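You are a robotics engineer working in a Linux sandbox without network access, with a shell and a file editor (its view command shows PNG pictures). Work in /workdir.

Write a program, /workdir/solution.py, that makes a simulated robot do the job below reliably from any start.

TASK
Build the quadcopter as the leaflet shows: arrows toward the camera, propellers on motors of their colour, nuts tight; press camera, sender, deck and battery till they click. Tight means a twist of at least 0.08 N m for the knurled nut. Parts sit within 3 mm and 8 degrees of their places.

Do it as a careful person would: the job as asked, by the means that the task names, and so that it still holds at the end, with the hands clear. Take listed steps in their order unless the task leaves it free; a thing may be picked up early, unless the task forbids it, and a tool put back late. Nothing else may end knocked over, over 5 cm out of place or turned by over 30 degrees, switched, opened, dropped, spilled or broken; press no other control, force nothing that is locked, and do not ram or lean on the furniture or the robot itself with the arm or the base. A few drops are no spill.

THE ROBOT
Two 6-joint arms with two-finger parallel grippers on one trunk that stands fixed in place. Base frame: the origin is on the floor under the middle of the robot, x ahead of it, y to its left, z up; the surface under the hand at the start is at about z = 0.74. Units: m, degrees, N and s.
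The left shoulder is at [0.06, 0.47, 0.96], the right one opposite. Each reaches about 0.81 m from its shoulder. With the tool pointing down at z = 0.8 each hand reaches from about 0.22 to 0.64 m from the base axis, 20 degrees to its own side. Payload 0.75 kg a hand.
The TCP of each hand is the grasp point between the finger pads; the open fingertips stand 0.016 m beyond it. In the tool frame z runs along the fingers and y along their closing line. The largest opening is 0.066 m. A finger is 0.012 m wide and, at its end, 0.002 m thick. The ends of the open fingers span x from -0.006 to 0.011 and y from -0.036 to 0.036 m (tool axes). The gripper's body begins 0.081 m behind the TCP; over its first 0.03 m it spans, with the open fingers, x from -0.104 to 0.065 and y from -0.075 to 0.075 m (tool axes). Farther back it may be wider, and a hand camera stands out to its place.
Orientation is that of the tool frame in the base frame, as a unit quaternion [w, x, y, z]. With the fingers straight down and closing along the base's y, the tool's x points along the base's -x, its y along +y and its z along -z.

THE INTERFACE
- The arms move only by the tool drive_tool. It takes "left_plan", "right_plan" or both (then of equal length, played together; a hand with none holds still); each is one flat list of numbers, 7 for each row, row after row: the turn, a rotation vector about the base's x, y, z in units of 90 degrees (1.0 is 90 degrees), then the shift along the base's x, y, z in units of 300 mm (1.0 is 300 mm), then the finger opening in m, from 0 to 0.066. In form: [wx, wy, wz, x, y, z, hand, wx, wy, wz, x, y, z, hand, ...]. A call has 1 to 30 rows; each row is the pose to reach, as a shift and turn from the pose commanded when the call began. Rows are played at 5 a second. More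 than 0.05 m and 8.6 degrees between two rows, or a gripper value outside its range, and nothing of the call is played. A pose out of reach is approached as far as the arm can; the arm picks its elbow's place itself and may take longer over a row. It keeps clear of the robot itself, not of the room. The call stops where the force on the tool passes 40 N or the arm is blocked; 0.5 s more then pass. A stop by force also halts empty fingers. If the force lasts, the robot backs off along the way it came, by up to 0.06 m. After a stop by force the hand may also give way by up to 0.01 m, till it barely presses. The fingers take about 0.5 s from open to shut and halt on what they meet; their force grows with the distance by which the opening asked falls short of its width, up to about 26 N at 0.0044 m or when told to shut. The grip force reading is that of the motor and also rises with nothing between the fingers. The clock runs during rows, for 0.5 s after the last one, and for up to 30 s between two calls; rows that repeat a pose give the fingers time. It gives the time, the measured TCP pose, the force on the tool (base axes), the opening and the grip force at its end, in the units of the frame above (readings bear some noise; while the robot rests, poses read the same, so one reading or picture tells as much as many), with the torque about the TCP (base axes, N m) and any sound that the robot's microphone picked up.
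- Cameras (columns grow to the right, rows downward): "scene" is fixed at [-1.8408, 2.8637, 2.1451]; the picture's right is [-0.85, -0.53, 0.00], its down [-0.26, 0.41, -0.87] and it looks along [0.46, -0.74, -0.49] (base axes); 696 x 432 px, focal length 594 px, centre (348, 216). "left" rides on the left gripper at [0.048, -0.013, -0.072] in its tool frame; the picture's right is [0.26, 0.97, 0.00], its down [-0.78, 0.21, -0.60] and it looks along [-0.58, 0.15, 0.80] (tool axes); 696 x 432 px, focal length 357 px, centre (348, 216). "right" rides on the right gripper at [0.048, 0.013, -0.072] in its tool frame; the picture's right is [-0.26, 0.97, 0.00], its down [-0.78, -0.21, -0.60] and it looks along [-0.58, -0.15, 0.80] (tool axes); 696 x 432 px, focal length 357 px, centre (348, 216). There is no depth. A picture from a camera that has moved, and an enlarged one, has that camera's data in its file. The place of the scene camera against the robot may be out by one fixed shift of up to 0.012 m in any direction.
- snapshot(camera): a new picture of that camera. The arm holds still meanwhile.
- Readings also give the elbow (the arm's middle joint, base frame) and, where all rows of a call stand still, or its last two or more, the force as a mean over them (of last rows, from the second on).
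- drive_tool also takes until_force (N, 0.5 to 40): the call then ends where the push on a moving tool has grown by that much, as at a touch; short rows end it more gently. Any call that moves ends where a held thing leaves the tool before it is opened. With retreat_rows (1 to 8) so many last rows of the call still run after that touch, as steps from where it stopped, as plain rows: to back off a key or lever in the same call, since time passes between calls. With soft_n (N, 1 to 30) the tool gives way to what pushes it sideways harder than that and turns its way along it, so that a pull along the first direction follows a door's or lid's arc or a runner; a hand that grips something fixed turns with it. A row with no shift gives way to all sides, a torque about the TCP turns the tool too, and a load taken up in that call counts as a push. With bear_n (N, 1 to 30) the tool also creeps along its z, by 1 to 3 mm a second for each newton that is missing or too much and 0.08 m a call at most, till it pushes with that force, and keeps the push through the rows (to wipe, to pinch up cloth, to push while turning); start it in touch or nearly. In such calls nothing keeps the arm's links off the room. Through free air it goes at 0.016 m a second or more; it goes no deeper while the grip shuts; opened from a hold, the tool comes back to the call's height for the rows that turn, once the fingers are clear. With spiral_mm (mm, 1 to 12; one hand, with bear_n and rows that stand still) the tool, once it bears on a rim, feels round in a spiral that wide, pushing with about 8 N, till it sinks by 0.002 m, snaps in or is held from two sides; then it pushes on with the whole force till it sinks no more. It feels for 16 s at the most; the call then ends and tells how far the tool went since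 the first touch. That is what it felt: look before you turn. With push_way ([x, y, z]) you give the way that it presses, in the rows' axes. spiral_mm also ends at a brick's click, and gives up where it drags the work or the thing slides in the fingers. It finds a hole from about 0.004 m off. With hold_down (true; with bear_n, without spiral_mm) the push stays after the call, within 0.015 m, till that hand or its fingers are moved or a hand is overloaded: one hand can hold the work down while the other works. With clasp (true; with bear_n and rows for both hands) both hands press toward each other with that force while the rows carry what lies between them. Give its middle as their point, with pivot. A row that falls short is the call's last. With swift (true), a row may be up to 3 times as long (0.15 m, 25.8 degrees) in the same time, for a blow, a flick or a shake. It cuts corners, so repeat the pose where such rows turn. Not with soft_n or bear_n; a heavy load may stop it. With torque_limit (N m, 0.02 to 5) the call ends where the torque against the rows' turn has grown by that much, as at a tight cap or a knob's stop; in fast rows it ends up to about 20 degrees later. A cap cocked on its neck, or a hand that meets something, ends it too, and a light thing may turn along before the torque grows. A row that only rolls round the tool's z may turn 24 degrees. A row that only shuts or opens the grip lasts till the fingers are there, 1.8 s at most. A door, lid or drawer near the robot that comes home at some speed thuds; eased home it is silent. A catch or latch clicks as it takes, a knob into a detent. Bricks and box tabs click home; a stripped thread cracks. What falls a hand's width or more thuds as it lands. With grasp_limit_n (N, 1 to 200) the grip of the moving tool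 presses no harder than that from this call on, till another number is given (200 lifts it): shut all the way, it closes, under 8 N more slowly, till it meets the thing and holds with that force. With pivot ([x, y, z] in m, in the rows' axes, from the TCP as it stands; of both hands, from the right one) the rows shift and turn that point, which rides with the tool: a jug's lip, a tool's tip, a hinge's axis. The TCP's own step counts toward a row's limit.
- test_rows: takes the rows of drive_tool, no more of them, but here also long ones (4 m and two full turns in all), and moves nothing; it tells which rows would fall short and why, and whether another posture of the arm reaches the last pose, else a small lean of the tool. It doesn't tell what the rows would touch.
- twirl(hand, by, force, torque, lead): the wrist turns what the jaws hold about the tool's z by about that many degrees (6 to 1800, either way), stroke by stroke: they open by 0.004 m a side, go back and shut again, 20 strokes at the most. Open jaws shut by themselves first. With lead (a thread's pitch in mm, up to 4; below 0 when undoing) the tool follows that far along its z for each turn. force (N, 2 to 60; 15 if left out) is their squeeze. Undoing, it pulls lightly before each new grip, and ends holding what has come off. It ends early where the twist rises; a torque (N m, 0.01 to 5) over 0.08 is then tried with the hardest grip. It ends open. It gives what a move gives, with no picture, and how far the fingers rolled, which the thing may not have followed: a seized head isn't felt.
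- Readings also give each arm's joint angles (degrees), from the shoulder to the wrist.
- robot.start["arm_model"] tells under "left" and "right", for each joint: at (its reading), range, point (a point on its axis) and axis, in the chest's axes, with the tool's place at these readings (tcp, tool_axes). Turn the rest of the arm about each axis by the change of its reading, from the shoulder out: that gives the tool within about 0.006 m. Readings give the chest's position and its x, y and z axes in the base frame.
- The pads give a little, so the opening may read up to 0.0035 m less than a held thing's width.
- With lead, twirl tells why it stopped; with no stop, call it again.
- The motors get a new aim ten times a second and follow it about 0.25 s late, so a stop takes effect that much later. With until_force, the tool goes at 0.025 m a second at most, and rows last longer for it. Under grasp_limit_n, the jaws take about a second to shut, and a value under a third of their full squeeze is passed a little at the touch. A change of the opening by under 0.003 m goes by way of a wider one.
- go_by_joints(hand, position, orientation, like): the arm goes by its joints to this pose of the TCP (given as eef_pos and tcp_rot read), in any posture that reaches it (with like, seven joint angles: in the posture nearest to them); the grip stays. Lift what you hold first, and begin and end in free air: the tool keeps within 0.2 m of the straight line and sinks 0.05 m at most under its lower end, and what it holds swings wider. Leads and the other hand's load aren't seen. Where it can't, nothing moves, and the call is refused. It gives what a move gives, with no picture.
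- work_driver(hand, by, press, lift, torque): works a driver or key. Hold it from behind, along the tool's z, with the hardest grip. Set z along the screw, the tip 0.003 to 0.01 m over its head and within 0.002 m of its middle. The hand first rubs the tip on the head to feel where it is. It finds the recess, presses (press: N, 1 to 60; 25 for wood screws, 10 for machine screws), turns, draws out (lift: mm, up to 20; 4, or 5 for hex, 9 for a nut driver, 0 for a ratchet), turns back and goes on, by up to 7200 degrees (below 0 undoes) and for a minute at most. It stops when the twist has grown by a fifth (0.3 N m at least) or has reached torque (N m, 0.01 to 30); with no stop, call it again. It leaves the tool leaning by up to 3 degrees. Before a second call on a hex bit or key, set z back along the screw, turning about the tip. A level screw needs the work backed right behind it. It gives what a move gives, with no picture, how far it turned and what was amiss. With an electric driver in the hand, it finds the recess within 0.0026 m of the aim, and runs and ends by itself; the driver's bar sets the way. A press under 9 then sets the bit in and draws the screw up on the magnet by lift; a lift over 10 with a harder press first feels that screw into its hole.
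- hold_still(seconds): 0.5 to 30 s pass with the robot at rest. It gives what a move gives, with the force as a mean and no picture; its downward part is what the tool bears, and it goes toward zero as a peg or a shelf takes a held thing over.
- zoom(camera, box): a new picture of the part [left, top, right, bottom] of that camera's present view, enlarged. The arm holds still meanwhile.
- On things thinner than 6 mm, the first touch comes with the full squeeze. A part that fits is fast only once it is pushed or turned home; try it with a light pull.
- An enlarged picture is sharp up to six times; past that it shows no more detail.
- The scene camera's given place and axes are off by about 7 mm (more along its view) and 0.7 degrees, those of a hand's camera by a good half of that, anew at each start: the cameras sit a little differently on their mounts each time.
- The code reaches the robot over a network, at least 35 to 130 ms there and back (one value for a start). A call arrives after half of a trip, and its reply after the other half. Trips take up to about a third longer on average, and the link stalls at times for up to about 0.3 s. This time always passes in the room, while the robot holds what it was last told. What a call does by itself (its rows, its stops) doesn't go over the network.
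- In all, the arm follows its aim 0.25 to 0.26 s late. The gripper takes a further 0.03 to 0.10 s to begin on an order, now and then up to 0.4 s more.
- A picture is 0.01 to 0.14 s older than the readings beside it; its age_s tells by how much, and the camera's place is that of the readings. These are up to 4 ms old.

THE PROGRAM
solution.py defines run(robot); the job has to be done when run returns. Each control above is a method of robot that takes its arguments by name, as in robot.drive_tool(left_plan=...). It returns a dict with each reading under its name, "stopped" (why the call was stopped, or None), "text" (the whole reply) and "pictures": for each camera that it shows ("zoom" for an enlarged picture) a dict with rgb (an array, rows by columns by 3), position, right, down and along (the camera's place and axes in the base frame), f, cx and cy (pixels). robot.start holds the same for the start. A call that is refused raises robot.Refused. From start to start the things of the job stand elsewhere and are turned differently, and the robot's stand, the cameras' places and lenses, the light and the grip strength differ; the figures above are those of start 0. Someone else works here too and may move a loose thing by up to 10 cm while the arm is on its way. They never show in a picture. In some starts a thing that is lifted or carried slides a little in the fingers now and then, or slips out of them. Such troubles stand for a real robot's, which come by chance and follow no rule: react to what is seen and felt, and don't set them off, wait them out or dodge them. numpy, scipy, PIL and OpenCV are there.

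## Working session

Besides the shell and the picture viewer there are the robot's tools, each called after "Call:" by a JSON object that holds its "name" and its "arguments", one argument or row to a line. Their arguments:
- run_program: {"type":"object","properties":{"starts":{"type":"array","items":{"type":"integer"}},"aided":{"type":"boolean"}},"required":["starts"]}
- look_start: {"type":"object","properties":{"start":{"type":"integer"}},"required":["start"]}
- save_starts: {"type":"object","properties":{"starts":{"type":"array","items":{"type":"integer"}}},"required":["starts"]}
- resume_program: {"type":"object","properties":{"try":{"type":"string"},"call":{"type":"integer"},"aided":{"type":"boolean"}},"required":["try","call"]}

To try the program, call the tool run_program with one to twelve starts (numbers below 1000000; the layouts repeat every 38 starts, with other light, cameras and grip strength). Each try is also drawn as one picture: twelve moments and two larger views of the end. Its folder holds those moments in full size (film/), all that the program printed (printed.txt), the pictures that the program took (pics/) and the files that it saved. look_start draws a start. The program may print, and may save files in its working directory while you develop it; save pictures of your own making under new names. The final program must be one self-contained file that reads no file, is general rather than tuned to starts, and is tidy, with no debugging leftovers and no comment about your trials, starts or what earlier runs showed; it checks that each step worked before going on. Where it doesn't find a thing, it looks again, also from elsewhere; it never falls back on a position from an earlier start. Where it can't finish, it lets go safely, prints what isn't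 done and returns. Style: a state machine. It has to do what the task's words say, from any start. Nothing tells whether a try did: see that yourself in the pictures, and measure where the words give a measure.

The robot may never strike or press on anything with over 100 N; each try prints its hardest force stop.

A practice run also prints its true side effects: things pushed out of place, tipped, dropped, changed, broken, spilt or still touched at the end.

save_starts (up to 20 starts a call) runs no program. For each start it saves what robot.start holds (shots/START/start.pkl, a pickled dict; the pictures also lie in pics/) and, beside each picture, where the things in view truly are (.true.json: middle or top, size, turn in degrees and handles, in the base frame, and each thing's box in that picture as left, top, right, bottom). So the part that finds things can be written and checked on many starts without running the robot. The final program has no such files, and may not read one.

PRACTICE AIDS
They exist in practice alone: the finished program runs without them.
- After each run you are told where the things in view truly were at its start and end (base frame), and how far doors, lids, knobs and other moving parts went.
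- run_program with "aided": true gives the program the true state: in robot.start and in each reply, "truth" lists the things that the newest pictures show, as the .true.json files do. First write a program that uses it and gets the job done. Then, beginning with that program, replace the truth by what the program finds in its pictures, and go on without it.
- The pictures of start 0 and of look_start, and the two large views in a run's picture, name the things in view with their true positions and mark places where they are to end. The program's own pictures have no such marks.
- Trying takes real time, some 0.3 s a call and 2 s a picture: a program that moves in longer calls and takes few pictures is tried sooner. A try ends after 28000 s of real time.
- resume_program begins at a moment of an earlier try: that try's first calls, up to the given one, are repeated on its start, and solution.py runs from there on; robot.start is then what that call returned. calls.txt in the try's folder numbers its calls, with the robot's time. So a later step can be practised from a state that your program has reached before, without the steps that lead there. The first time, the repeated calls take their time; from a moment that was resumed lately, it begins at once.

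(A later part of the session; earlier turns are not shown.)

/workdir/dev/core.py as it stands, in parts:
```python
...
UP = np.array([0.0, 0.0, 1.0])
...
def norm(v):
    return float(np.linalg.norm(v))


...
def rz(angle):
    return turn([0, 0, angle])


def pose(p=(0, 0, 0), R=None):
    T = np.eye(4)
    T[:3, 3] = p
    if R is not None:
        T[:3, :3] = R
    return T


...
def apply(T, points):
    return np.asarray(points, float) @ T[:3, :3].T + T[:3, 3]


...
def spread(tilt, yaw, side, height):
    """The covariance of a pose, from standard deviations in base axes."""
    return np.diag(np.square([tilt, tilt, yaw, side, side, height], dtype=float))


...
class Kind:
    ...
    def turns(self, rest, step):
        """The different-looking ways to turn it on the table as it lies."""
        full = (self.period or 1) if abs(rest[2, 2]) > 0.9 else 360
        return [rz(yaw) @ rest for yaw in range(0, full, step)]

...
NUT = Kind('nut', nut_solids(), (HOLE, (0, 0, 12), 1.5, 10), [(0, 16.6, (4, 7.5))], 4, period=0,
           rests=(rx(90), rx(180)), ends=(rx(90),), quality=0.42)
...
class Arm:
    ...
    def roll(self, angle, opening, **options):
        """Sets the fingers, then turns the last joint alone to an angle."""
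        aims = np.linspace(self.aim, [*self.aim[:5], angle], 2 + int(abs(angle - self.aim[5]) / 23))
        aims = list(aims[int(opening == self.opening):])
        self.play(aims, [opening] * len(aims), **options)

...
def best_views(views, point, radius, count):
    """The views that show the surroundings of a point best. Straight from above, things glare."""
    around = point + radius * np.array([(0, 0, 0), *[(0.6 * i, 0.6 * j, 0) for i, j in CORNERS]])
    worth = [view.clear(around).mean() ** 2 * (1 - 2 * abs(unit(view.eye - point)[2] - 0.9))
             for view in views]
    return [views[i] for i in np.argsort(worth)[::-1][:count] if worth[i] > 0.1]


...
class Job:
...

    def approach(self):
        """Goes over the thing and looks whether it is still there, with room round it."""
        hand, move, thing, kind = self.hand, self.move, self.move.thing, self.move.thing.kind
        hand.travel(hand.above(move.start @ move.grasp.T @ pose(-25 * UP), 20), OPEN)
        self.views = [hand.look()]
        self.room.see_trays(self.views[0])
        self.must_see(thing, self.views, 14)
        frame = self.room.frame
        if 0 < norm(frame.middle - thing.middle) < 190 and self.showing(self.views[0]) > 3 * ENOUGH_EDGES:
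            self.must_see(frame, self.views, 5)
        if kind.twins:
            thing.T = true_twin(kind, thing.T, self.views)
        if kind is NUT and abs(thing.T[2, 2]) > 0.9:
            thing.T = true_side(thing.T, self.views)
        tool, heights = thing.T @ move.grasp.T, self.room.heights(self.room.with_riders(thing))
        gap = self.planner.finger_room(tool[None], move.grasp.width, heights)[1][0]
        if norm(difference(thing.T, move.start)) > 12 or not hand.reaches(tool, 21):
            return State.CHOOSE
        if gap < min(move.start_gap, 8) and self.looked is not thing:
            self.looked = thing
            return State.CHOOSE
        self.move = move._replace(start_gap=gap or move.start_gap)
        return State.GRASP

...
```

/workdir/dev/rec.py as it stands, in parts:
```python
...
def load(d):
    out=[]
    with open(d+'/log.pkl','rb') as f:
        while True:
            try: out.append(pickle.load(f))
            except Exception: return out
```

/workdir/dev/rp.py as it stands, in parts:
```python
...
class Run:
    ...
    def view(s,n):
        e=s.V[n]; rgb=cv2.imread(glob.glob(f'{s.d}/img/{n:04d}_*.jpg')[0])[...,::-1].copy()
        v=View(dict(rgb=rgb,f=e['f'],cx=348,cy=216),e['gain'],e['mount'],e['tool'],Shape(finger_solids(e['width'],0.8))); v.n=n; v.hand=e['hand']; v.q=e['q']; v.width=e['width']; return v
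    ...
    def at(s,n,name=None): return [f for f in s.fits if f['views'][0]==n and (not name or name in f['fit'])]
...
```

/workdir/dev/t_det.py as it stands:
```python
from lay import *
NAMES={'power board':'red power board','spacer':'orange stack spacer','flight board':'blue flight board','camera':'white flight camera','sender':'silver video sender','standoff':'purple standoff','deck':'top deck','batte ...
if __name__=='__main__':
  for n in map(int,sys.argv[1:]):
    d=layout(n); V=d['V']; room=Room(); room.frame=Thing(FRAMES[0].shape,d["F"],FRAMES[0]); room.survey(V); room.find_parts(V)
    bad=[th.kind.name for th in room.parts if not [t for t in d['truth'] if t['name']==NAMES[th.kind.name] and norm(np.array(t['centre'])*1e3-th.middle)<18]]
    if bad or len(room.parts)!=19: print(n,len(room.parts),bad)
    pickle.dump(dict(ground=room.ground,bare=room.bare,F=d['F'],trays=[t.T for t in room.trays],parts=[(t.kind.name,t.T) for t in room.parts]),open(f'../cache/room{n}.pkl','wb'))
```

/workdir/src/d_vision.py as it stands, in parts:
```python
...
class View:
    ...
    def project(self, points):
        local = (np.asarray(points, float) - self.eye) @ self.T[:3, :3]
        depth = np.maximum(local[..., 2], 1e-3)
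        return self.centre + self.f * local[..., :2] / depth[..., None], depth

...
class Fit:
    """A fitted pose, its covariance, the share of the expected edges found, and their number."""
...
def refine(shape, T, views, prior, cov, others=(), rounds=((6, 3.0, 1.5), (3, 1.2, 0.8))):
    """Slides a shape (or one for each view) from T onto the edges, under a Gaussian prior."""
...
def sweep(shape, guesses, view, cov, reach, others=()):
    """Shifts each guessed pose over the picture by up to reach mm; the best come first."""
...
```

View /tmp/m.png

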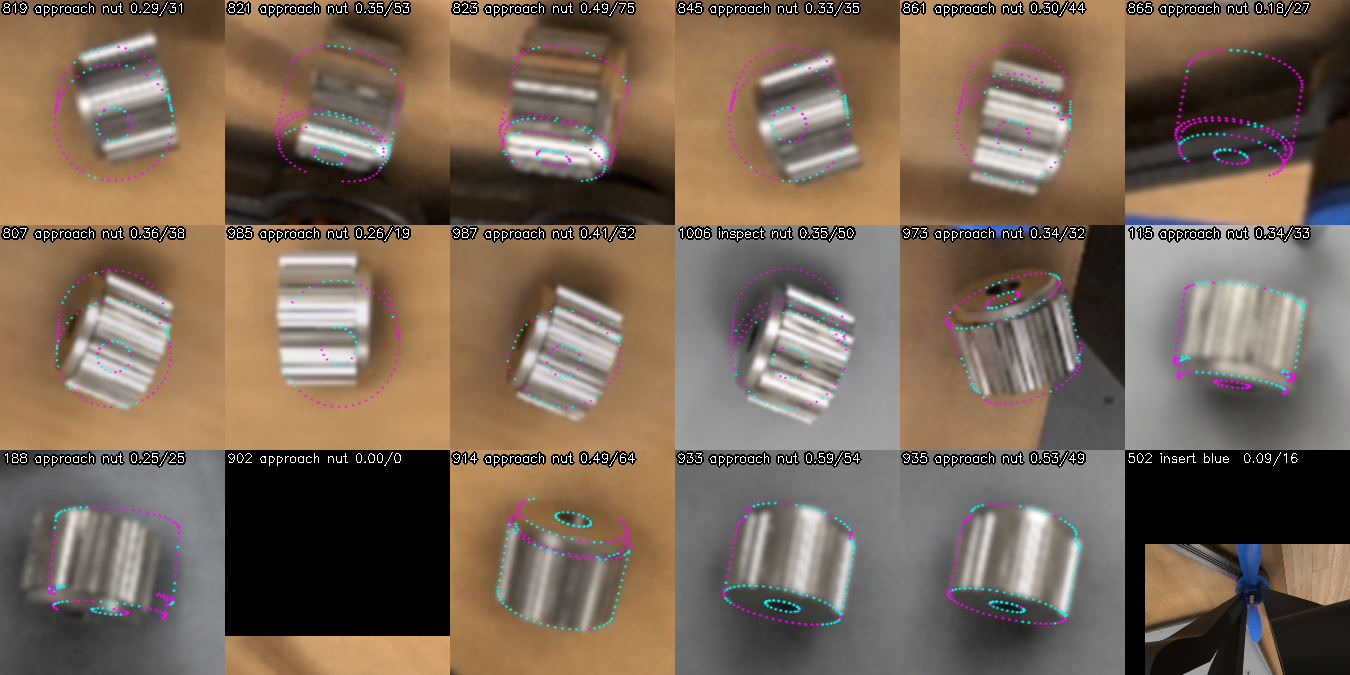

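```bash
cd /workdir/dev; cat cases.py t_lost.py | head -70
```

```text
"""all search cases of harness runs, with truth"""
from rp import *
from t_det import NAMES
def cases(pattern='022_start*'):
    out=[]
    for d in sorted(glob.glob('/workdir/runs/'+pattern)):
        r=Run(d); L={e['n']:e for e in r.log}
        for f in sorted(glob.glob(d+'/lost*.pkl')):
            s=pickle.load(open(f,'rb')); vs=[]
            for n in sorted(r.V):
                if n>=s['n']:
                    if r.V[n]['tag']!='search' or len(vs)==4: break
                    vs.append(n)
            T=[]
            for n in vs:
                for t in L[n]['r'].get('truth',[]):
                    if t['name']==NAMES[s['kind']] and not any(norm(np.subtract(t['centre'],o['centre']))<.004 for o in T): T.append(t)
            known=[apply(p[1],KINDS[p[0]].shape.middle) for p in s['parts'] if p[0]==s['kind']]
            T=[t for t in T if all(norm((np.array(t['centre'])*1e3-k)[:2])>14 for k in known)]
            out.append(dict(run=d,n=s['n'],kind=s['kind'],views=vs,truth=T,file=f,swap=FRAMES.index(r.kinds['frame'])))
    return out
if __name__=='__main__':
    C=cases(); pickle.dump(C,open('/workdir/cache/cases.pkl','wb'))
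    print([c['truth'] for c in C if c['truth']][3])
    for i,c in enumerate(C):
        print(i,c['run'].split('start')[-1],c['n'],c['kind'],len(c['views']),*[(np.round(np.array(t['centre'])*1e3).astype(int).tolist(),np.round(np.array(t['foot_top_z'])*1e3-740).astype(int).tolist()) for t in c['truth']])
"""t_lost.py [ids|kind] : offline re-find on harness cases"""
from rp import *
import time
C=pickle.load(open('/workdir/cache/cases.pkl','rb')); RUNS={}
def setup(i):
    c=C[i]; r=RUNS.get(c['run']) or RUNS.setdefault(c['run'],Run(c['run'])); s=pickle.load(open(c['file'],'rb')); room=Room(); room.ground,room.bare=(s[k].repeat(4,0).repeat(4,1) for k in('ground','bare'))
    fk=FRAMES[c['swap']]; room.frame=Thing(fk.shape,s['F'],fk); room.trays=[Thing(sh,T) for sh,T in zip((RIM,RIM,ELECTRONICS_RESTS),s['trays'])]
    for name,T,seat in s['parts']: k=KINDS[name]; t=Thing(k.shape,T,k); t.seat=seat; room.parts.append(t)
    return c,room,[r.view(n) for n in c['views']],s
def crop(v,p,half,size=200):
    (x,y),d=v.project(p); z=2*half*v.f/d
    return cv2.warpAffine(v.rgb[...,::-1],np.array([[size/z,0,size/2-x*size/z],[0,size/z,size/2-y*size/z]]),(size,size),flags=cv2.INTER_CUBIC)
def ids(args):
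    out=[]
    for a in args: out+=[int(a)] if a.isdigit() else list(range(*map(int,a.split(':')))) if ':' in a else [i for i,c in enumerate(C) if a in c['kind']]
    return [i for i in out if i not in(7,64,70,71,72,73,74,75,82,83,84,85,86,87)]
if __name__=='__main__':
    ok=0; I=ids(sys.argv[1:])
    for i in I:
        c,room,V,s=setup(i); k=KINDS[c['kind']]; n=len(room.parts); t0=time.time(); room.find_parts(V); t=c['truth'][0]; p=np.array(t['centre'])*1e3
        new=[x for x in room.parts[n:] if x.kind is k]; tt=t.get('tilt',0)
        good=[x for x in new if norm(x.middle-p)<12 and (abs(tilt_of(x.T)-tt)<12 or k in(STANDOFF,SPACER,*PROPELLERS.values()) and abs(180-tilt_of(x.T)-tt)<12)]
        ok+=bool(good)
        if not good: print(i,c['kind'],'tilt',tt,'away',round(norm((p-s['T'][:3,3])[:2])),'seen',sum(bool(v.clear(p[None])[0]) for v in V),'->',[(round(norm(x.middle-p)),round(tilt_of(x.T))) for x in new],f'{time.time()-t0:.0f}s',flush=True)
    print('ok',ok,'of',len(I))
```

```bash
cd /workdir/dev; cat > nutset.py <<'E'
from rp import *
S=[]
for d in sorted(glob.glob('/workdir/runs/02[23]_start*')):
    r=Run(d); L=r.log; G=[]
    for n in sorted(r.V):
        tag=r.V[n]['tag']
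        if tag=='search' and G and G[-1][0]=='search' and len(G[-1][1])<4 and n-G[-1][1][-1]<5: G[-1][1].append(n)
        elif tag in('search','approach','inspect'): G.append((tag,[n]))
    for tag,ns in G:
        T=[]
        for n in ns:
            for t in L[n]['r'].get('truth') or []:
                if 'nut' in t['name'] and t['centre'][2]<0.76 and not any(norm(np.subtract(t['centre'],o['centre']))<.004 for o in T): T.append(t)
        for t in T:
            p=np.array(t['centre'])*1e3
            if tag!='search' and not any(norm((f['guess'][:3,3]-p))<25 for f in r.at(ns[0],'nut')): continue
            if tag=='search' and norm((np.mean([apply(r.V[n]['tool']@r.V[n]['mount'],[0,0,250]) for n in ns],0)-p)[:2])>130: continue
            S.append(dict(run=d,tag=tag,ns=ns,p=p,tilt=t['tilt']))
pickle.dump(S,open('/workdir/cache/nuts.pkl','wb'))
import collections; print(collections.Counter((s['tag'],round(s['tilt']/90)) for s in S))
E
python nutset.py; cat > t_nut2.py <<'E'
from rp import *
S=pickle.load(open('/workdir/cache/nuts.pkl','rb')); RUNS={}
def views(s):
    r=RUNS.get(s['run']) or RUNS.setdefault(s['run'],Run(s['run'])); return [r.view(n) for n in s['ns']]
def rough(T,V):
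    P=apply(T,NUT.shape.middle)+6*UP+np.array([5.3*rz(a)[:,0] for a in range(0,360,20)]); o=[]
    for v in V:
        g=np.float32(v.at(v.project(P)[0])[:,2]); o.append(np.abs(g-np.roll(g,1)).mean()/(g.mean()+20))
    return np.median(o)
if __name__=='__main__':
    R=[]; k=0
    for i,s in enumerate(S):
        if s['tilt']<10 and s['tag']!='search' and i%2: continue
        V=views(s); p=s['p']; V=best_views(V,p,12,4); cov=spread(.5,10,4,4 if len(V)>1 else 1)
        if not V: continue
        row=[]
        for rest in NUT.rests:
            g=[pose(p-Rr@NUT.shape.middle,Rr) for Rr in NUT.turns(rest,12)]
            f=max([refine(NUT.shape,T,V,gg,cov,rounds=((9,5,2),(4,2,1.2))) for _,T,gg in sweep(NUT.shape,g,V[0],cov,6)[:4]] or [Fit(pose(p),cov)],key=lambda f:f.quality)
            row.append((f.quality,f.support,rough(f.T,V)))
        R.append((s['tag']=='search',round(s['tilt']/90),i,row))
    for key in sorted({r[:2] for r in R}):
        X=[r for r in R if r[:2]==key]; print(key,len(X))
        if key[1]==0: X=sorted(X,key=lambda r:r[3][0][0]-r[3][1][0])[:4]+sorted(X,key=lambda r:-r[3][0][2])[:5]
        print(' | '.join(f'{r[2]}: '+' '.join(f'{100*x[0]:.0f}' for x in r[3])+f' r{100*r[3][0][2]:.0f}' for r in X[:40]))
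E
time python t_nut2.py 2>&1 | tail -20
```

```text
Counter({('approach', 0): 64, ('search', 0): 53, ('approach', 1): 29, ('inspect', 1): 16, ('search', 1): 14, ('inspect', 0): 14, ('search', 2): 5, ('inspect', 2): 3, ('approach', 2): 3})
(False, 0) 38
144: 21 44 18 r26 | 110: 28 41 29 r30 | 106: 27 37 32 r30 | 188: 72 43 49 r1 | 110: 28 41 29 r30 | 106: 27 37 32 r30 | 144: 21 44 18 r26 | 44: 76 35 60 r6 | 170: 84 42 61 r4
(False, 1) 44
1: 43 65 41 r32 | 3: 52 70 47 r26 | 4: 40 42 34 r21 | 5: 36 47 41 r14 | 9: 39 50 42 r21 | 10: 52 54 47 r15 | 70: 41 56 44 r32 | 72: 53 55 48 r23 | 73: 54 72 43 r25 | 74: 48 59 36 r21 | 79: 44 61 46 r30 | 80: 52 76 49 r20 | 81: 51 77 47 r28 | 82: 43 73 41 r16 | 85: 38 65 42 r16 | 88: 41 70 39 r20 | 89: 36 63 41 r14 | 90: 27 50 38 r10 | 95: 42 55 43 r16 | 96: 42 76 51 r20 | 133: 42 69 49 r25 | 134: 52 74 49 r35 | 135: 34 62 34 r9 | 136: 45 67 46 r17 | 137: 53 81 54 r32 | 138: 52 71 47 r20 | 139: 35 67 34 r9 | 149: 33 60 34 r28 | 150: 45 63 41 r16 | 151: 48 65 44 r14 | 153: 35 60 39 r23 | 154: 35 62 35 r22 | 155: 43 66 40 r20 | 156: 42 70 42 r24 | 158: 46 70 56 r27 | 159: 51 77 43 r29 | 162: 39 55 35 r26 | 163: 46 58 44 r23 | 164: 46 58 45 r24 | 165: 38 55 47 r28
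(False, 2) 3
6: 64 40 56 r2 | 78: 81 48 73 r1 | 91: 66 36 56 r1
(True, 0) 53
28: 37 49 37 r14 | 100: 34 37 27 r19 | 104: 41 35 67 r19 | 86: 54 38 50 r1 | 100: 34 37 27 r19 | 104: 41 35 67 r19 | 28: 37 49 37 r14 | 30: 70 43 65 r8 | 25: 77 45 63 r3
(True, 1) 14
2: 47 61 46 r18 | 48: 51 69 50 r11 | 49: 38 45 48 r12 | 51: 24 35 27 r8 | 52: 48 58 42 r13 | 53: 48 63 46 r12 | 71: 45 63 42 r19 | 87: 47 56 43 r13 | 127: 52 69 56 r25 | 148: 46 57 51 r15 | 152: 52 47 46 r18 | 157: 52 59 53 r16 | 161: 44 60 49 r16 | 178: 42 50 45 r15
(True, 2) 5
7: 73 40 70 r1 | 57: 67 46 68 r3 | 77: 72 48 67 r1 | 93: 80 52 76 r1 | 179: 20 20 23 r8
real	0m53.071s
user	0m52.475s
sys	0m0.268s
```

```bash
cd /workdir; wc src/*.py; cat src/k_job.py
```

```text
   189    830   5890 src/a_geom.py
   153    903   7359 src/b_solids.py
   307   2375  16470 src/c_shapes.py
   257   1650  13108 src/d_vision.py
   154    832   7285 src/e_arm.py
   213   1440  11060 src/f_find.py
    34    207   1774 src/g_calib.py
   270   1646  13857 src/h_room.py
   298   2035  17587 src/i_plan.py
   101    588   5213 src/j_hand.py
   481   2258  21714 src/k_job.py
  2457  14764 121317 total
# ---------------------------------------------------------------------------- the job

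State = enum.Enum('State', 'START SURVEY CALIBRATE CHOOSE SEARCH APPROACH GRASP DRAG CARRY SET_DOWN '
                           'ALIGN INSERT PRESS RELEASE INSPECT SCREW RECOVER CHECK FINISH DONE')

SURVEY_POSES = ((0, 230, -22), (0, 420, -20), (-5, 530, -5), (-20, 540, 0), (-22, 430, -20),
                (-35, 270, -22), (-55, 380, -20), (-40, 480, -15), (-35, 610, 20), (-48, 580, 10),
                (-62, 500, -10))
MOST_MOVES, MOST_SURVEYS, ENOUGH_EDGES = 30, 3, 55
TIGHT, WRIST_FRICTION = 0.08, 0.06


class Job:
    """The state machine. Each state is the method of its name and returns the next state."""

    def __init__(self, robot):
        self.robot, self.room = robot, Room()
        self.hands = [Hand(robot, hand, self.room) for hand in HANDS]
        self.planner = Planner(self.room, self.hands)
        self.calibration = Calibration(self.hands)
        self.steps = leaflet(FRAMES[0])
        self.hand, self.move, self.lost, self.views = self.hands[0], None, None, []
        self.looked, self.moves, self.surveys = None, 0, 0

    def run(self):
        state = State.START
        while state is not State.DONE and self.moves < MOST_MOVES + 10:
            try:
                state = getattr(self, state.name.lower())()
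            except (Trouble, self.robot.Refused) as trouble:
                print(f'{state.name}: {trouble}')
                self.note_failure(state)
                state = State.RECOVER
        left = [step.kind.name for step in self.steps if not step.done]
        print('Not done: ' + ', '.join(left) if left else 'The quadcopter is built.')

    # ---- helpers

    def use(self, hand):
        """Makes one hand the working one, with the other out of its way."""
        self.hand = hand
        for other in self.hands:
            if other is not hand:
                other.park()
        return hand

    def nearest_hand(self, point):
        return min(self.hands, key=lambda hand: (not hand.load, norm(point - SHOULDER[hand.hand])))

    def lose(self, thing):
        self.lost = thing
        if thing in self.room.parts:
            self.room.parts.remove(thing)

    def finished(self, step):
        step.done = True
        self.moves, self.surveys, self.planner.failures = 0, 0, []

    def note_failure(self, state):
        self.moves += 1
        if state in (State.APPROACH, State.GRASP):
            self.planner.failures.append(self.move.start @ self.move.grasp.T)
        elif state in (State.INSERT, State.PRESS) and self.hand.tries > 1:
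            self.planner.failures.append(self.move.goal @ self.move.grasp.T)

    def showing(self, view):
        """How many of the frame's edge samples should show past the fingers and other things."""
        frame = self.room.frame
        return Outline(frame.shape, frame.T, view, self.room.around(frame)).weight.sum()

    def see(self, thing, views, reach, cov=None):
        """Corrects a thing's pose from close views, the newest first; False if it isn't there."""
        kind, T = thing.kind, thing.T
        if cov is None:
            T, cov = self.room.expected(thing, reach, views[0])
        turns = (0, -reach / 2.5, reach / 2.5) if reach > 6 and kind.period else (0,)
        fit = locate(kind.shape, [nudged(T, [0, 0, angle, 0, 0, 0]) for angle in turns], views, cov,
                     reach, self.room.around(thing))
        if not kind.period:
            fit.T[:3, :3] = swing(T[:3, 2], fit.T[:3, 2]) @ T[:3, :3]
        seen = fit.quality > (0.2 if thing is self.room.frame else 0.25)
        if seen:
            self.room.put(thing, fit.T)
        return seen

    def must_see(self, thing, views, reach):
        if not (self.see(thing, views, reach) or self.see(thing, views[:1], 2.5 * reach)):
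            self.lose(thing)
            raise Trouble(f'the {thing.kind.name} is not where it was')

    def see_load(self, view, cov=None):
        """Corrects how the load sits in the fingers. Unless it has slid, its distance is kept."""
        hand, load, before = self.hand, self.hand.load, self.hand.load.T
        sight, steady = unit(load.middle - view.eye), spread(0.7, 1, 1, 1)
        steady[3:, 3:] -= 0.998 * np.outer(sight, sight)
        seen = self.see(load, [view], 3, steady if cov is None else cov)
        if not seen or cov is None and norm(difference(load.T, before) / [3, 3, 3, 1, 1, 1]) > 1:
            self.see(load, [view], 10, spread(8, 8, 4, 3))
        hand.hold = inv(hand.tool) @ load.T

    def misfit(self, view):
        """The turn and shift from the load to its seat, as far as a view shows them."""
        frame = self.room.frame
        self.see_load(view)
        if self.showing(view) > ENOUGH_EDGES and not self.see(frame, [view], 3):
            self.see(frame, [view], 6)
        return difference(frame.T @ self.move.step.seat, self.hand.load.T)

    def over_goal(self, height):
        """The tool's pose with its load so high over its goal."""
        goal = self.room.frame.T @ self.move.step.seat if self.move.step else self.move.goal
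        return raised(goal @ inv(self.hand.hold), height)

    def calibrate_on(self, view):
        """Keeps a view from afar, and learns from it if it shows the frame."""
        frame = self.room.frame
        self.views.append(view)
        fit, kind = find_frame(view, spread(3, 10, 50, 10))
        if frame and (fit.quality < 0.3 or kind is not frame.kind):
            fit = locate(frame.shape, [frame.T], [view], spread(2, 3, 10, 5), 15)
        if fit.quality > 0.3:
            if not frame:
                self.room.frame, self.steps = Thing(kind.shape, fit.T, kind), leaflet(kind)
            self.calibration.add(view, fit)
            self.room.frame.T = self.calibration.place

    def take_stock(self, views):
        """Finds the frame again, and missing parts. True if nothing is lost any more."""
        room, frame, before = self.room, self.room.frame, self.room.frame.T
        for T in (before, likeliest_place(frame, views)):
            room.put(frame, T)
            near = sorted(views, key=self.showing, reverse=True)[:3]
            if near and self.showing(near[0]) > ENOUGH_EDGES and self.see(frame, near, 8):
                room.put(frame, on_table(frame.T))
                self.lost = None if self.lost is frame else self.lost
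                break
        else:
            room.put(frame, before)
        missing = self.lost and self.lost is not frame and room.missing(self.lost.kind)
        room.find_parts(views)
        if missing and room.missing(self.lost.kind) < missing:
            self.lost = None
        return not self.lost

    # ---- looking around

    def start(self):
        for hand in self.hands:
            picture = self.robot.start['pictures'][hand.hand]
            hand.mount, hand.gain = find_mount(hand.hand, picture), white_balance([picture['rgb']])
            hand.follow([hand.rest], opening=OPEN)
            hand.jump(hand.rest)
        return State.SURVEY

    def survey(self):
        """Sweeps both hands over the table, each time a little differently."""
        first = not self.room.trays
        self.views, self.surveys = [], self.surveys + 1
        if self.surveys > MOST_SURVEYS:
            self.moves = max(self.moves, MOST_MOVES)
            return State.FINISH
        aside = (0, 1, -1)[(self.surveys - first) % 3]
        for hand in self.hands:
            self.use(hand)
            for azimuth, radius, pitch in SURVEY_POSES:
                R = rz((azimuth + 7 * aside) * SIDE[hand.hand])
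                T = pose(SHOULDER[hand.hand] + R @ [radius, 0, 30], R @ ry(180 - pitch) @ rz(40 * aside))
                if first:
                    hand.follow([T], free=False)
                    self.calibrate_on(hand.look())
                else:
                    self.views.append(hand.look_from(T))
        if first:
            return State.CALIBRATE if self.room.frame else State.SURVEY
        self.take_stock(self.views)
        if self.lost is self.room.frame:
            return State.SURVEY
        self.lost = None
        return State.CHOOSE

    def calibrate(self):
        """Views the frame from all round to find the joints' offsets, then maps the table."""
        for hand in self.hands[::-1]:
            for T in self.use(hand).viewpoints(self.room.frame.T[:3, 3], 280, 6):
                self.calibrate_on(hand.look_from(T))
        for view in self.views:
            view.move(forward(view.arm.hand, view.q + view.arm.offsets))
        self.room.survey(self.views)
        self.room.find_parts(self.views)
        return State.SURVEY if any(map(self.room.missing, KIT)) else State.CHOOSE

    def search(self):
        """Looks round the place where a thing was lost."""
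        point = np.r_[self.lost.middle[:2], TABLE]
        hand = self.use(self.nearest_hand(point))
        views = [hand.look_from(T) for T in hand.viewpoints(point, 250, 4)]
        return State.CHOOSE if self.take_stock(views) else State.SURVEY

    def choose(self):
        steps = [step for step in self.steps if not step.done]
        self.views, self.moves = [], self.moves + 1
        if self.moves > MOST_MOVES:
            return State.FINISH
        if self.lost:
            return State.SEARCH
        if not steps:
            return State.CHECK
        if any(step.part for step in steps) and not self.hand.load:
            return State.SCREW
        if not self.room.loose(steps[0].kind):
            return State.SURVEY
        self.move = self.planner.plan(steps)
        if self.move:
            self.take_over()
            return State.CARRY if self.hand.load else State.APPROACH
        print(f'There is no way to fit the {steps[0].kind.name} as things lie.')
        hand = self.use(self.nearest_hand(self.room.frame.middle))
        thing = hand.load or self.room.loose(steps[0].kind)[0]
        if hand.load:
            hand.let_go()
        self.lose(thing)
        return State.SEARCH

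    def take_over(self):
        """Takes on the planned move's hand and its choice among the thing's like-looking poses."""
        self.room.put(self.move.thing, self.move.start)
        if self.use(self.move.hand).load:
            self.hand.hold = inv(self.hand.tool) @ self.move.start

    # ---- picking up

    def approach(self):
        """Goes over the thing and looks whether it is still there, with room round it."""
        hand, move, thing, kind = self.hand, self.move, self.move.thing, self.move.thing.kind
        hand.travel(hand.above(move.start @ move.grasp.T @ pose(-25 * UP), 20), OPEN)
        self.views = [hand.look()]
        self.room.see_trays(self.views[0])
        self.must_see(thing, self.views, 14)
        frame = self.room.frame
        if 0 < norm(frame.middle - thing.middle) < 190 and self.showing(self.views[0]) > 3 * ENOUGH_EDGES:
            self.must_see(frame, self.views, 5)
        if kind.twins:
            thing.T = true_twin(kind, thing.T, self.views)
        if kind is NUT and abs(thing.T[2, 2]) > 0.9:
            thing.T = true_side(thing.T, self.views)
        tool, heights = thing.T @ move.grasp.T, self.room.heights(self.room.with_riders(thing))
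        gap = self.planner.finger_room(tool[None], move.grasp.width, heights)[1][0]
        if norm(difference(thing.T, move.start)) > 12 or not hand.reaches(tool, 21):
            return State.CHOOSE
        if gap < min(move.start_gap, 8) and self.looked is not thing:
            self.looked = thing
            return State.CHOOSE
        self.move = move._replace(start_gap=gap or move.start_gap)
        return State.GRASP

    def grasp(self):
        """Goes down round the thing under the camera's eye, and shuts the fingers."""
        hand, thing, grasp = self.hand, self.move.thing, self.move.grasp
        hand.line(raised(thing.T @ grasp.T, 16), 20, opening=grasp.width + 14)
        self.views.insert(0, hand.look())
        self.must_see(thing, self.views, 5)
        if self.move.start_gap < FINGER_ROOM[0][0]:
            hand.settle(raised(thing.T @ grasp.T, 13), opening=grasp.width + self.move.start_gap)
        for _ in range(2):
            hand.settle(thing.T @ grasp.T)
            self.must_see(thing, [hand.look()], 3)
            if norm((thing.T @ grasp.T - hand.tool)[:3, 3]) < 3:
                break
        else:
            raise Trouble(f'the fingers did not get round the {thing.kind.name}')
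        hold = inv(hand.tool) @ thing.T
        hand.grip(0)
        if self.move.dragged:
            return State.DRAG
        if not -4 < hand.width - grasp.width < 1.5:
            raise Trouble(f'the fingers shut to {hand.width:.1f} mm on the {thing.kind.name}')
        hold[1, 3] = inv(grasp.T)[1, 3]
        hand.load, hand.hold, hand.held_width, hand.tries = thing, hold, grasp.width, 0
        self.room.put(thing, hand.tool @ hold)
        hand.withdraw(22)
        self.see_load(hand.look(), spread(1.5, 3, 1, 0.15))
        return State.CARRY

    def drag(self):
        hand, move = self.hand, self.move
        hand.line(move.goal @ inv(move.start) @ hand.tool, 6, free=False)
        self.room.put(move.thing, move.goal)
        hand.grip(move.grasp.width + move.goal_gap)
        hand.withdraw()
        self.lose(move.thing)
        return State.SEARCH

    def carry(self):
        hand, step = self.hand, self.move.step
        hand.travel(hand.above(self.over_goal(0), 14 + (step.kind.entry if step else 8)))
        return State.ALIGN if step else State.SET_DOWN

    def set_down(self):
        hand = self.hand
        self.see_load(hand.look())
        hand.line(self.over_goal(6), 8, free=False)
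        hand.line(self.over_goal(0), 3, free=False)
        hand.bear(2, apply(hand.tool, TIP))
        return State.RELEASE

    # ---- fitting

    def align(self):
        """Brings the part just over its pins or its pocket. If it hides the frame, peeks past it."""
        hand, frame, entry = self.hand, self.room.frame, self.move.step.kind.entry
        hand.sounds, hand.tries, view = '', hand.tries + 1, hand.look()
        self.see_load(view)
        if self.showing(view) < ENOUGH_EDGES or not self.see(frame, [view], 12):
            aside = hand.above(shifted(hand.tool, 35 * unit(hand.tool[:3, 0] * [1, 1, 0])), 15)
            self.must_see(frame, [hand.look_from(aside)], 12)
            view = hand.look_from(hand.above(self.over_goal(0), entry + 10))
        misfit = self.misfit(view)
        if norm(misfit[:5]) > 6 or -misfit[5] > entry + 24:
            hand.line(self.over_goal(entry + 10), 10)
            self.misfit(hand.look())
        hand.line(self.over_goal(entry + 2), 8)
        return State.INSERT

    def insert(self):
        """Bears lightly and slides by what the camera shows till the part sinks and comes to rest.
        Where it stands on a pin or a wall, taps all round that place."""
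        hand, kind = self.hand, self.move.step.kind
        stuck, push, lowest = 0, 3.5, np.inf
        for _ in range(32):
            misfit = self.misfit(hand.look())
            height, off, touches = -misfit[5], norm(misfit[3:5]), hand.force[2] > 3.8
            sinks, lowest = height < lowest - 0.9, min(height, lowest)
            stuck = 0 if sinks else stuck + touches
            push = np.clip(push + 0.4 * max(4.5 - hand.force[2], -2) * (touches or not sinks), 2.5, 8)
            home = height < (kind.slides if stuck > 1 else 1.9 if touches else 0.4) and off < 2.2
            if home or 'snap' in hand.sounds:
                return State.PRESS if kind.clicks else State.RELEASE
            if off > 6 or norm(misfit[:2]) > 9 or stuck > 5 or height < -4:
                break
            slide = np.r_[misfit[2] * (kind.period > 0), (1 if touches else 0.7) * misfit[3:5]]
            threaded = 4 < height < kind.entry - 4.5
            if threaded and sinks and kind not in PROPELLERS.values():
                hand.line(raised(hand.tool, max(-0.5 - height, -18)), 5, free=False)
            elif touches and not sinks:
                radius = (0.7, 1.2, 0.5, 1.6, 0.9)[stuck - 1]
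                ring = [np.r_[0, radius * rz(60 * k + 30 * stuck)[:2, 0]] for k in range(6)]
                hand.tap(push, hand.load.T[:3, 3], slide + np.array(ring + [np.zeros(3)]))
            else:
                hand.bear(push + threaded, hand.load.T[:3, 3], slide)
        raise Trouble(f'the {kind.name} does not go in')

    def press(self):
        """Presses ever harder till the part clicks."""
        hand, forces = self.hand, [27, 21, 15, 10, 6]
        while 'snap' not in hand.sounds:
            if not forces:
                raise Trouble(f'the {hand.load.kind.name} does not click')
            hand.bear(forces.pop(), hand.load.T[:3, 3], rows=2)
        return State.RELEASE

    def release(self):
        hand, move = self.hand, self.move
        hand.bear(1, apply(hand.tool, TIP))
        hand.load = None
        hand.grip(move.grasp.width + min(move.goal_gap, 8))
        self.room.put(move.thing, self.over_goal(0) @ hand.hold)
        hand.withdraw(35)
        return State.INSPECT

    def inspect(self):
        """Looks whether the thing has stayed where it was put."""
        hand, thing, step = self.hand, self.move.thing, self.move.step
        hand.grip(OPEN)
        views = [hand.look()]
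        self.must_see(thing, views, 5)
        if step:
            self.must_see(self.room.frame, views, 5)
            if not self.sits(thing, step.seat, views[0]):
                raise Trouble(f'the {thing.kind.name} does not sit in its place')
            step.part, thing.seat = thing, step.seat
            if step.kind is not NUT:
                self.finished(step)
        return State.CHOOSE

    def sits(self, part, seat, view):
        """Whether a part is seen in its seat. Along the line of sight a picture tells less."""
        misfit = difference(part.T, self.room.frame.T @ seat)
        sight = unit(part.middle - view.eye)
        return (norm(misfit[:3]) < 7 and norm(np.cross(misfit[3:], sight)) < 2
                and abs(misfit[3:] @ sight) < (2.8 if np.ptp(part.shape.corners[:, 0]) > 30 else 5))

    # ---- screwing

    def on_nut(self, nut, roll):
        """The tool's pose upright on a nut, with the nut on the wrist's axis."""
        T = pose(nut.T[:3, 3] + (TIP[2] + 4) * UP, ry(180))
        return T @ pose(R=rz(roll - self.hand.joints_for(T)[5]))

    def screw(self):
        """Turns a nut down stroke by stroke till it is tight."""
        step = next(step for step in self.steps if step.part and not step.done)
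        nut, frame = step.part, self.room.frame
        hand = self.use(self.nearest_hand(nut.middle))
        hand.travel(hand.above(self.on_nut(nut, -160), 20), 34)
        self.must_see(frame, [hand.look()], 10)
        hand.line(self.on_nut(nut, -166), 8)
        for _ in range(14):
            self.must_see(frame, [hand.look()], 4)
            if norm((self.on_nut(nut, -166) - hand.tool)[:3, 3] * [1, 1, 0.5]) > 1.3:
                hand.settle(self.on_nut(nut, -166))
            hand.roll(168, 0, torque_limit=0.06)
            if not 12 < hand.width < 18:
                step.part = None
                self.lose(nut)
                raise Trouble('the fingers missed the nut')
            if hand.stopped and self.tighten():
                break
            nut.seat = raised(nut.seat, max(-0.73, NUT_TIGHT - nut.seat[2, 3]))
            hand.roll(-166, 30)
        else:
            raise Trouble('the nut does not get tight')
        hand.grip(30)
        hand.withdraw(35)
        nut.seat = step.seat = raised(step.seat, NUT_TIGHT - NUT_LOOSE)
        self.finished(step)
        return State.CHOOSE

    def tighten(self):
        """Turns on by small steps till the wrist feels that the nut is tight; False if it runs on."""
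        hand = self.hand
        for _ in range(5):
            if hand.twist() > TIGHT + WRIST_FRICTION:
                return True
            hand.roll(min(hand.aim[5] + 2.5, 175), 0)
        return False

    # ---- ending

    def recover(self):
        """Gets the working hand back into free air."""
        for hand in self.hands:
            if hand.dropped:
                self.lose(hand.load)
                hand.load = None
        hand = self.hand
        if not hand.load:
            hand.grip(hand.width + 8)
        if hand.clearances([hand.tool], hand.obstacles())[0] < 12:
            hand.withdraw(15)
        return State.CHOOSE

    def check(self):
        """Looks the finished quadcopter over from both sides."""
        frame, views = self.room.frame, []
        for hand in self.hands:
            views += [hand.look_from(T) for T in self.use(hand).viewpoints(frame.middle, 230, 2)]
        for step in self.steps:
            part, verdicts = step.part, []
            for view in best_views(views, part.middle, part.shape.radius, 3 * (step.seat[2, 3] >= MOTOR_TOP)):
                if self.see(frame, [view], 6) and self.see(part, [view], 3):
                    verdicts.append(self.sits(part, step.seat, view))
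            step.done = any(verdicts) or not verdicts
        self.moves = MOST_MOVES
        return State.FINISH

    def finish(self):
        """Sets down what is still held and takes the hands away."""
        for hand in self.hands:
            if hand.load:
                self.hand, self.move = hand, self.planner.dropping(hand.load)
                if self.move and self.moves < MOST_MOVES + 5:
                    self.take_over()
                    self.carry()
                hand.let_go()
        for hand in self.hands:
            hand.park()
        return State.DONE


def run(robot):
    Job(robot).run()
```

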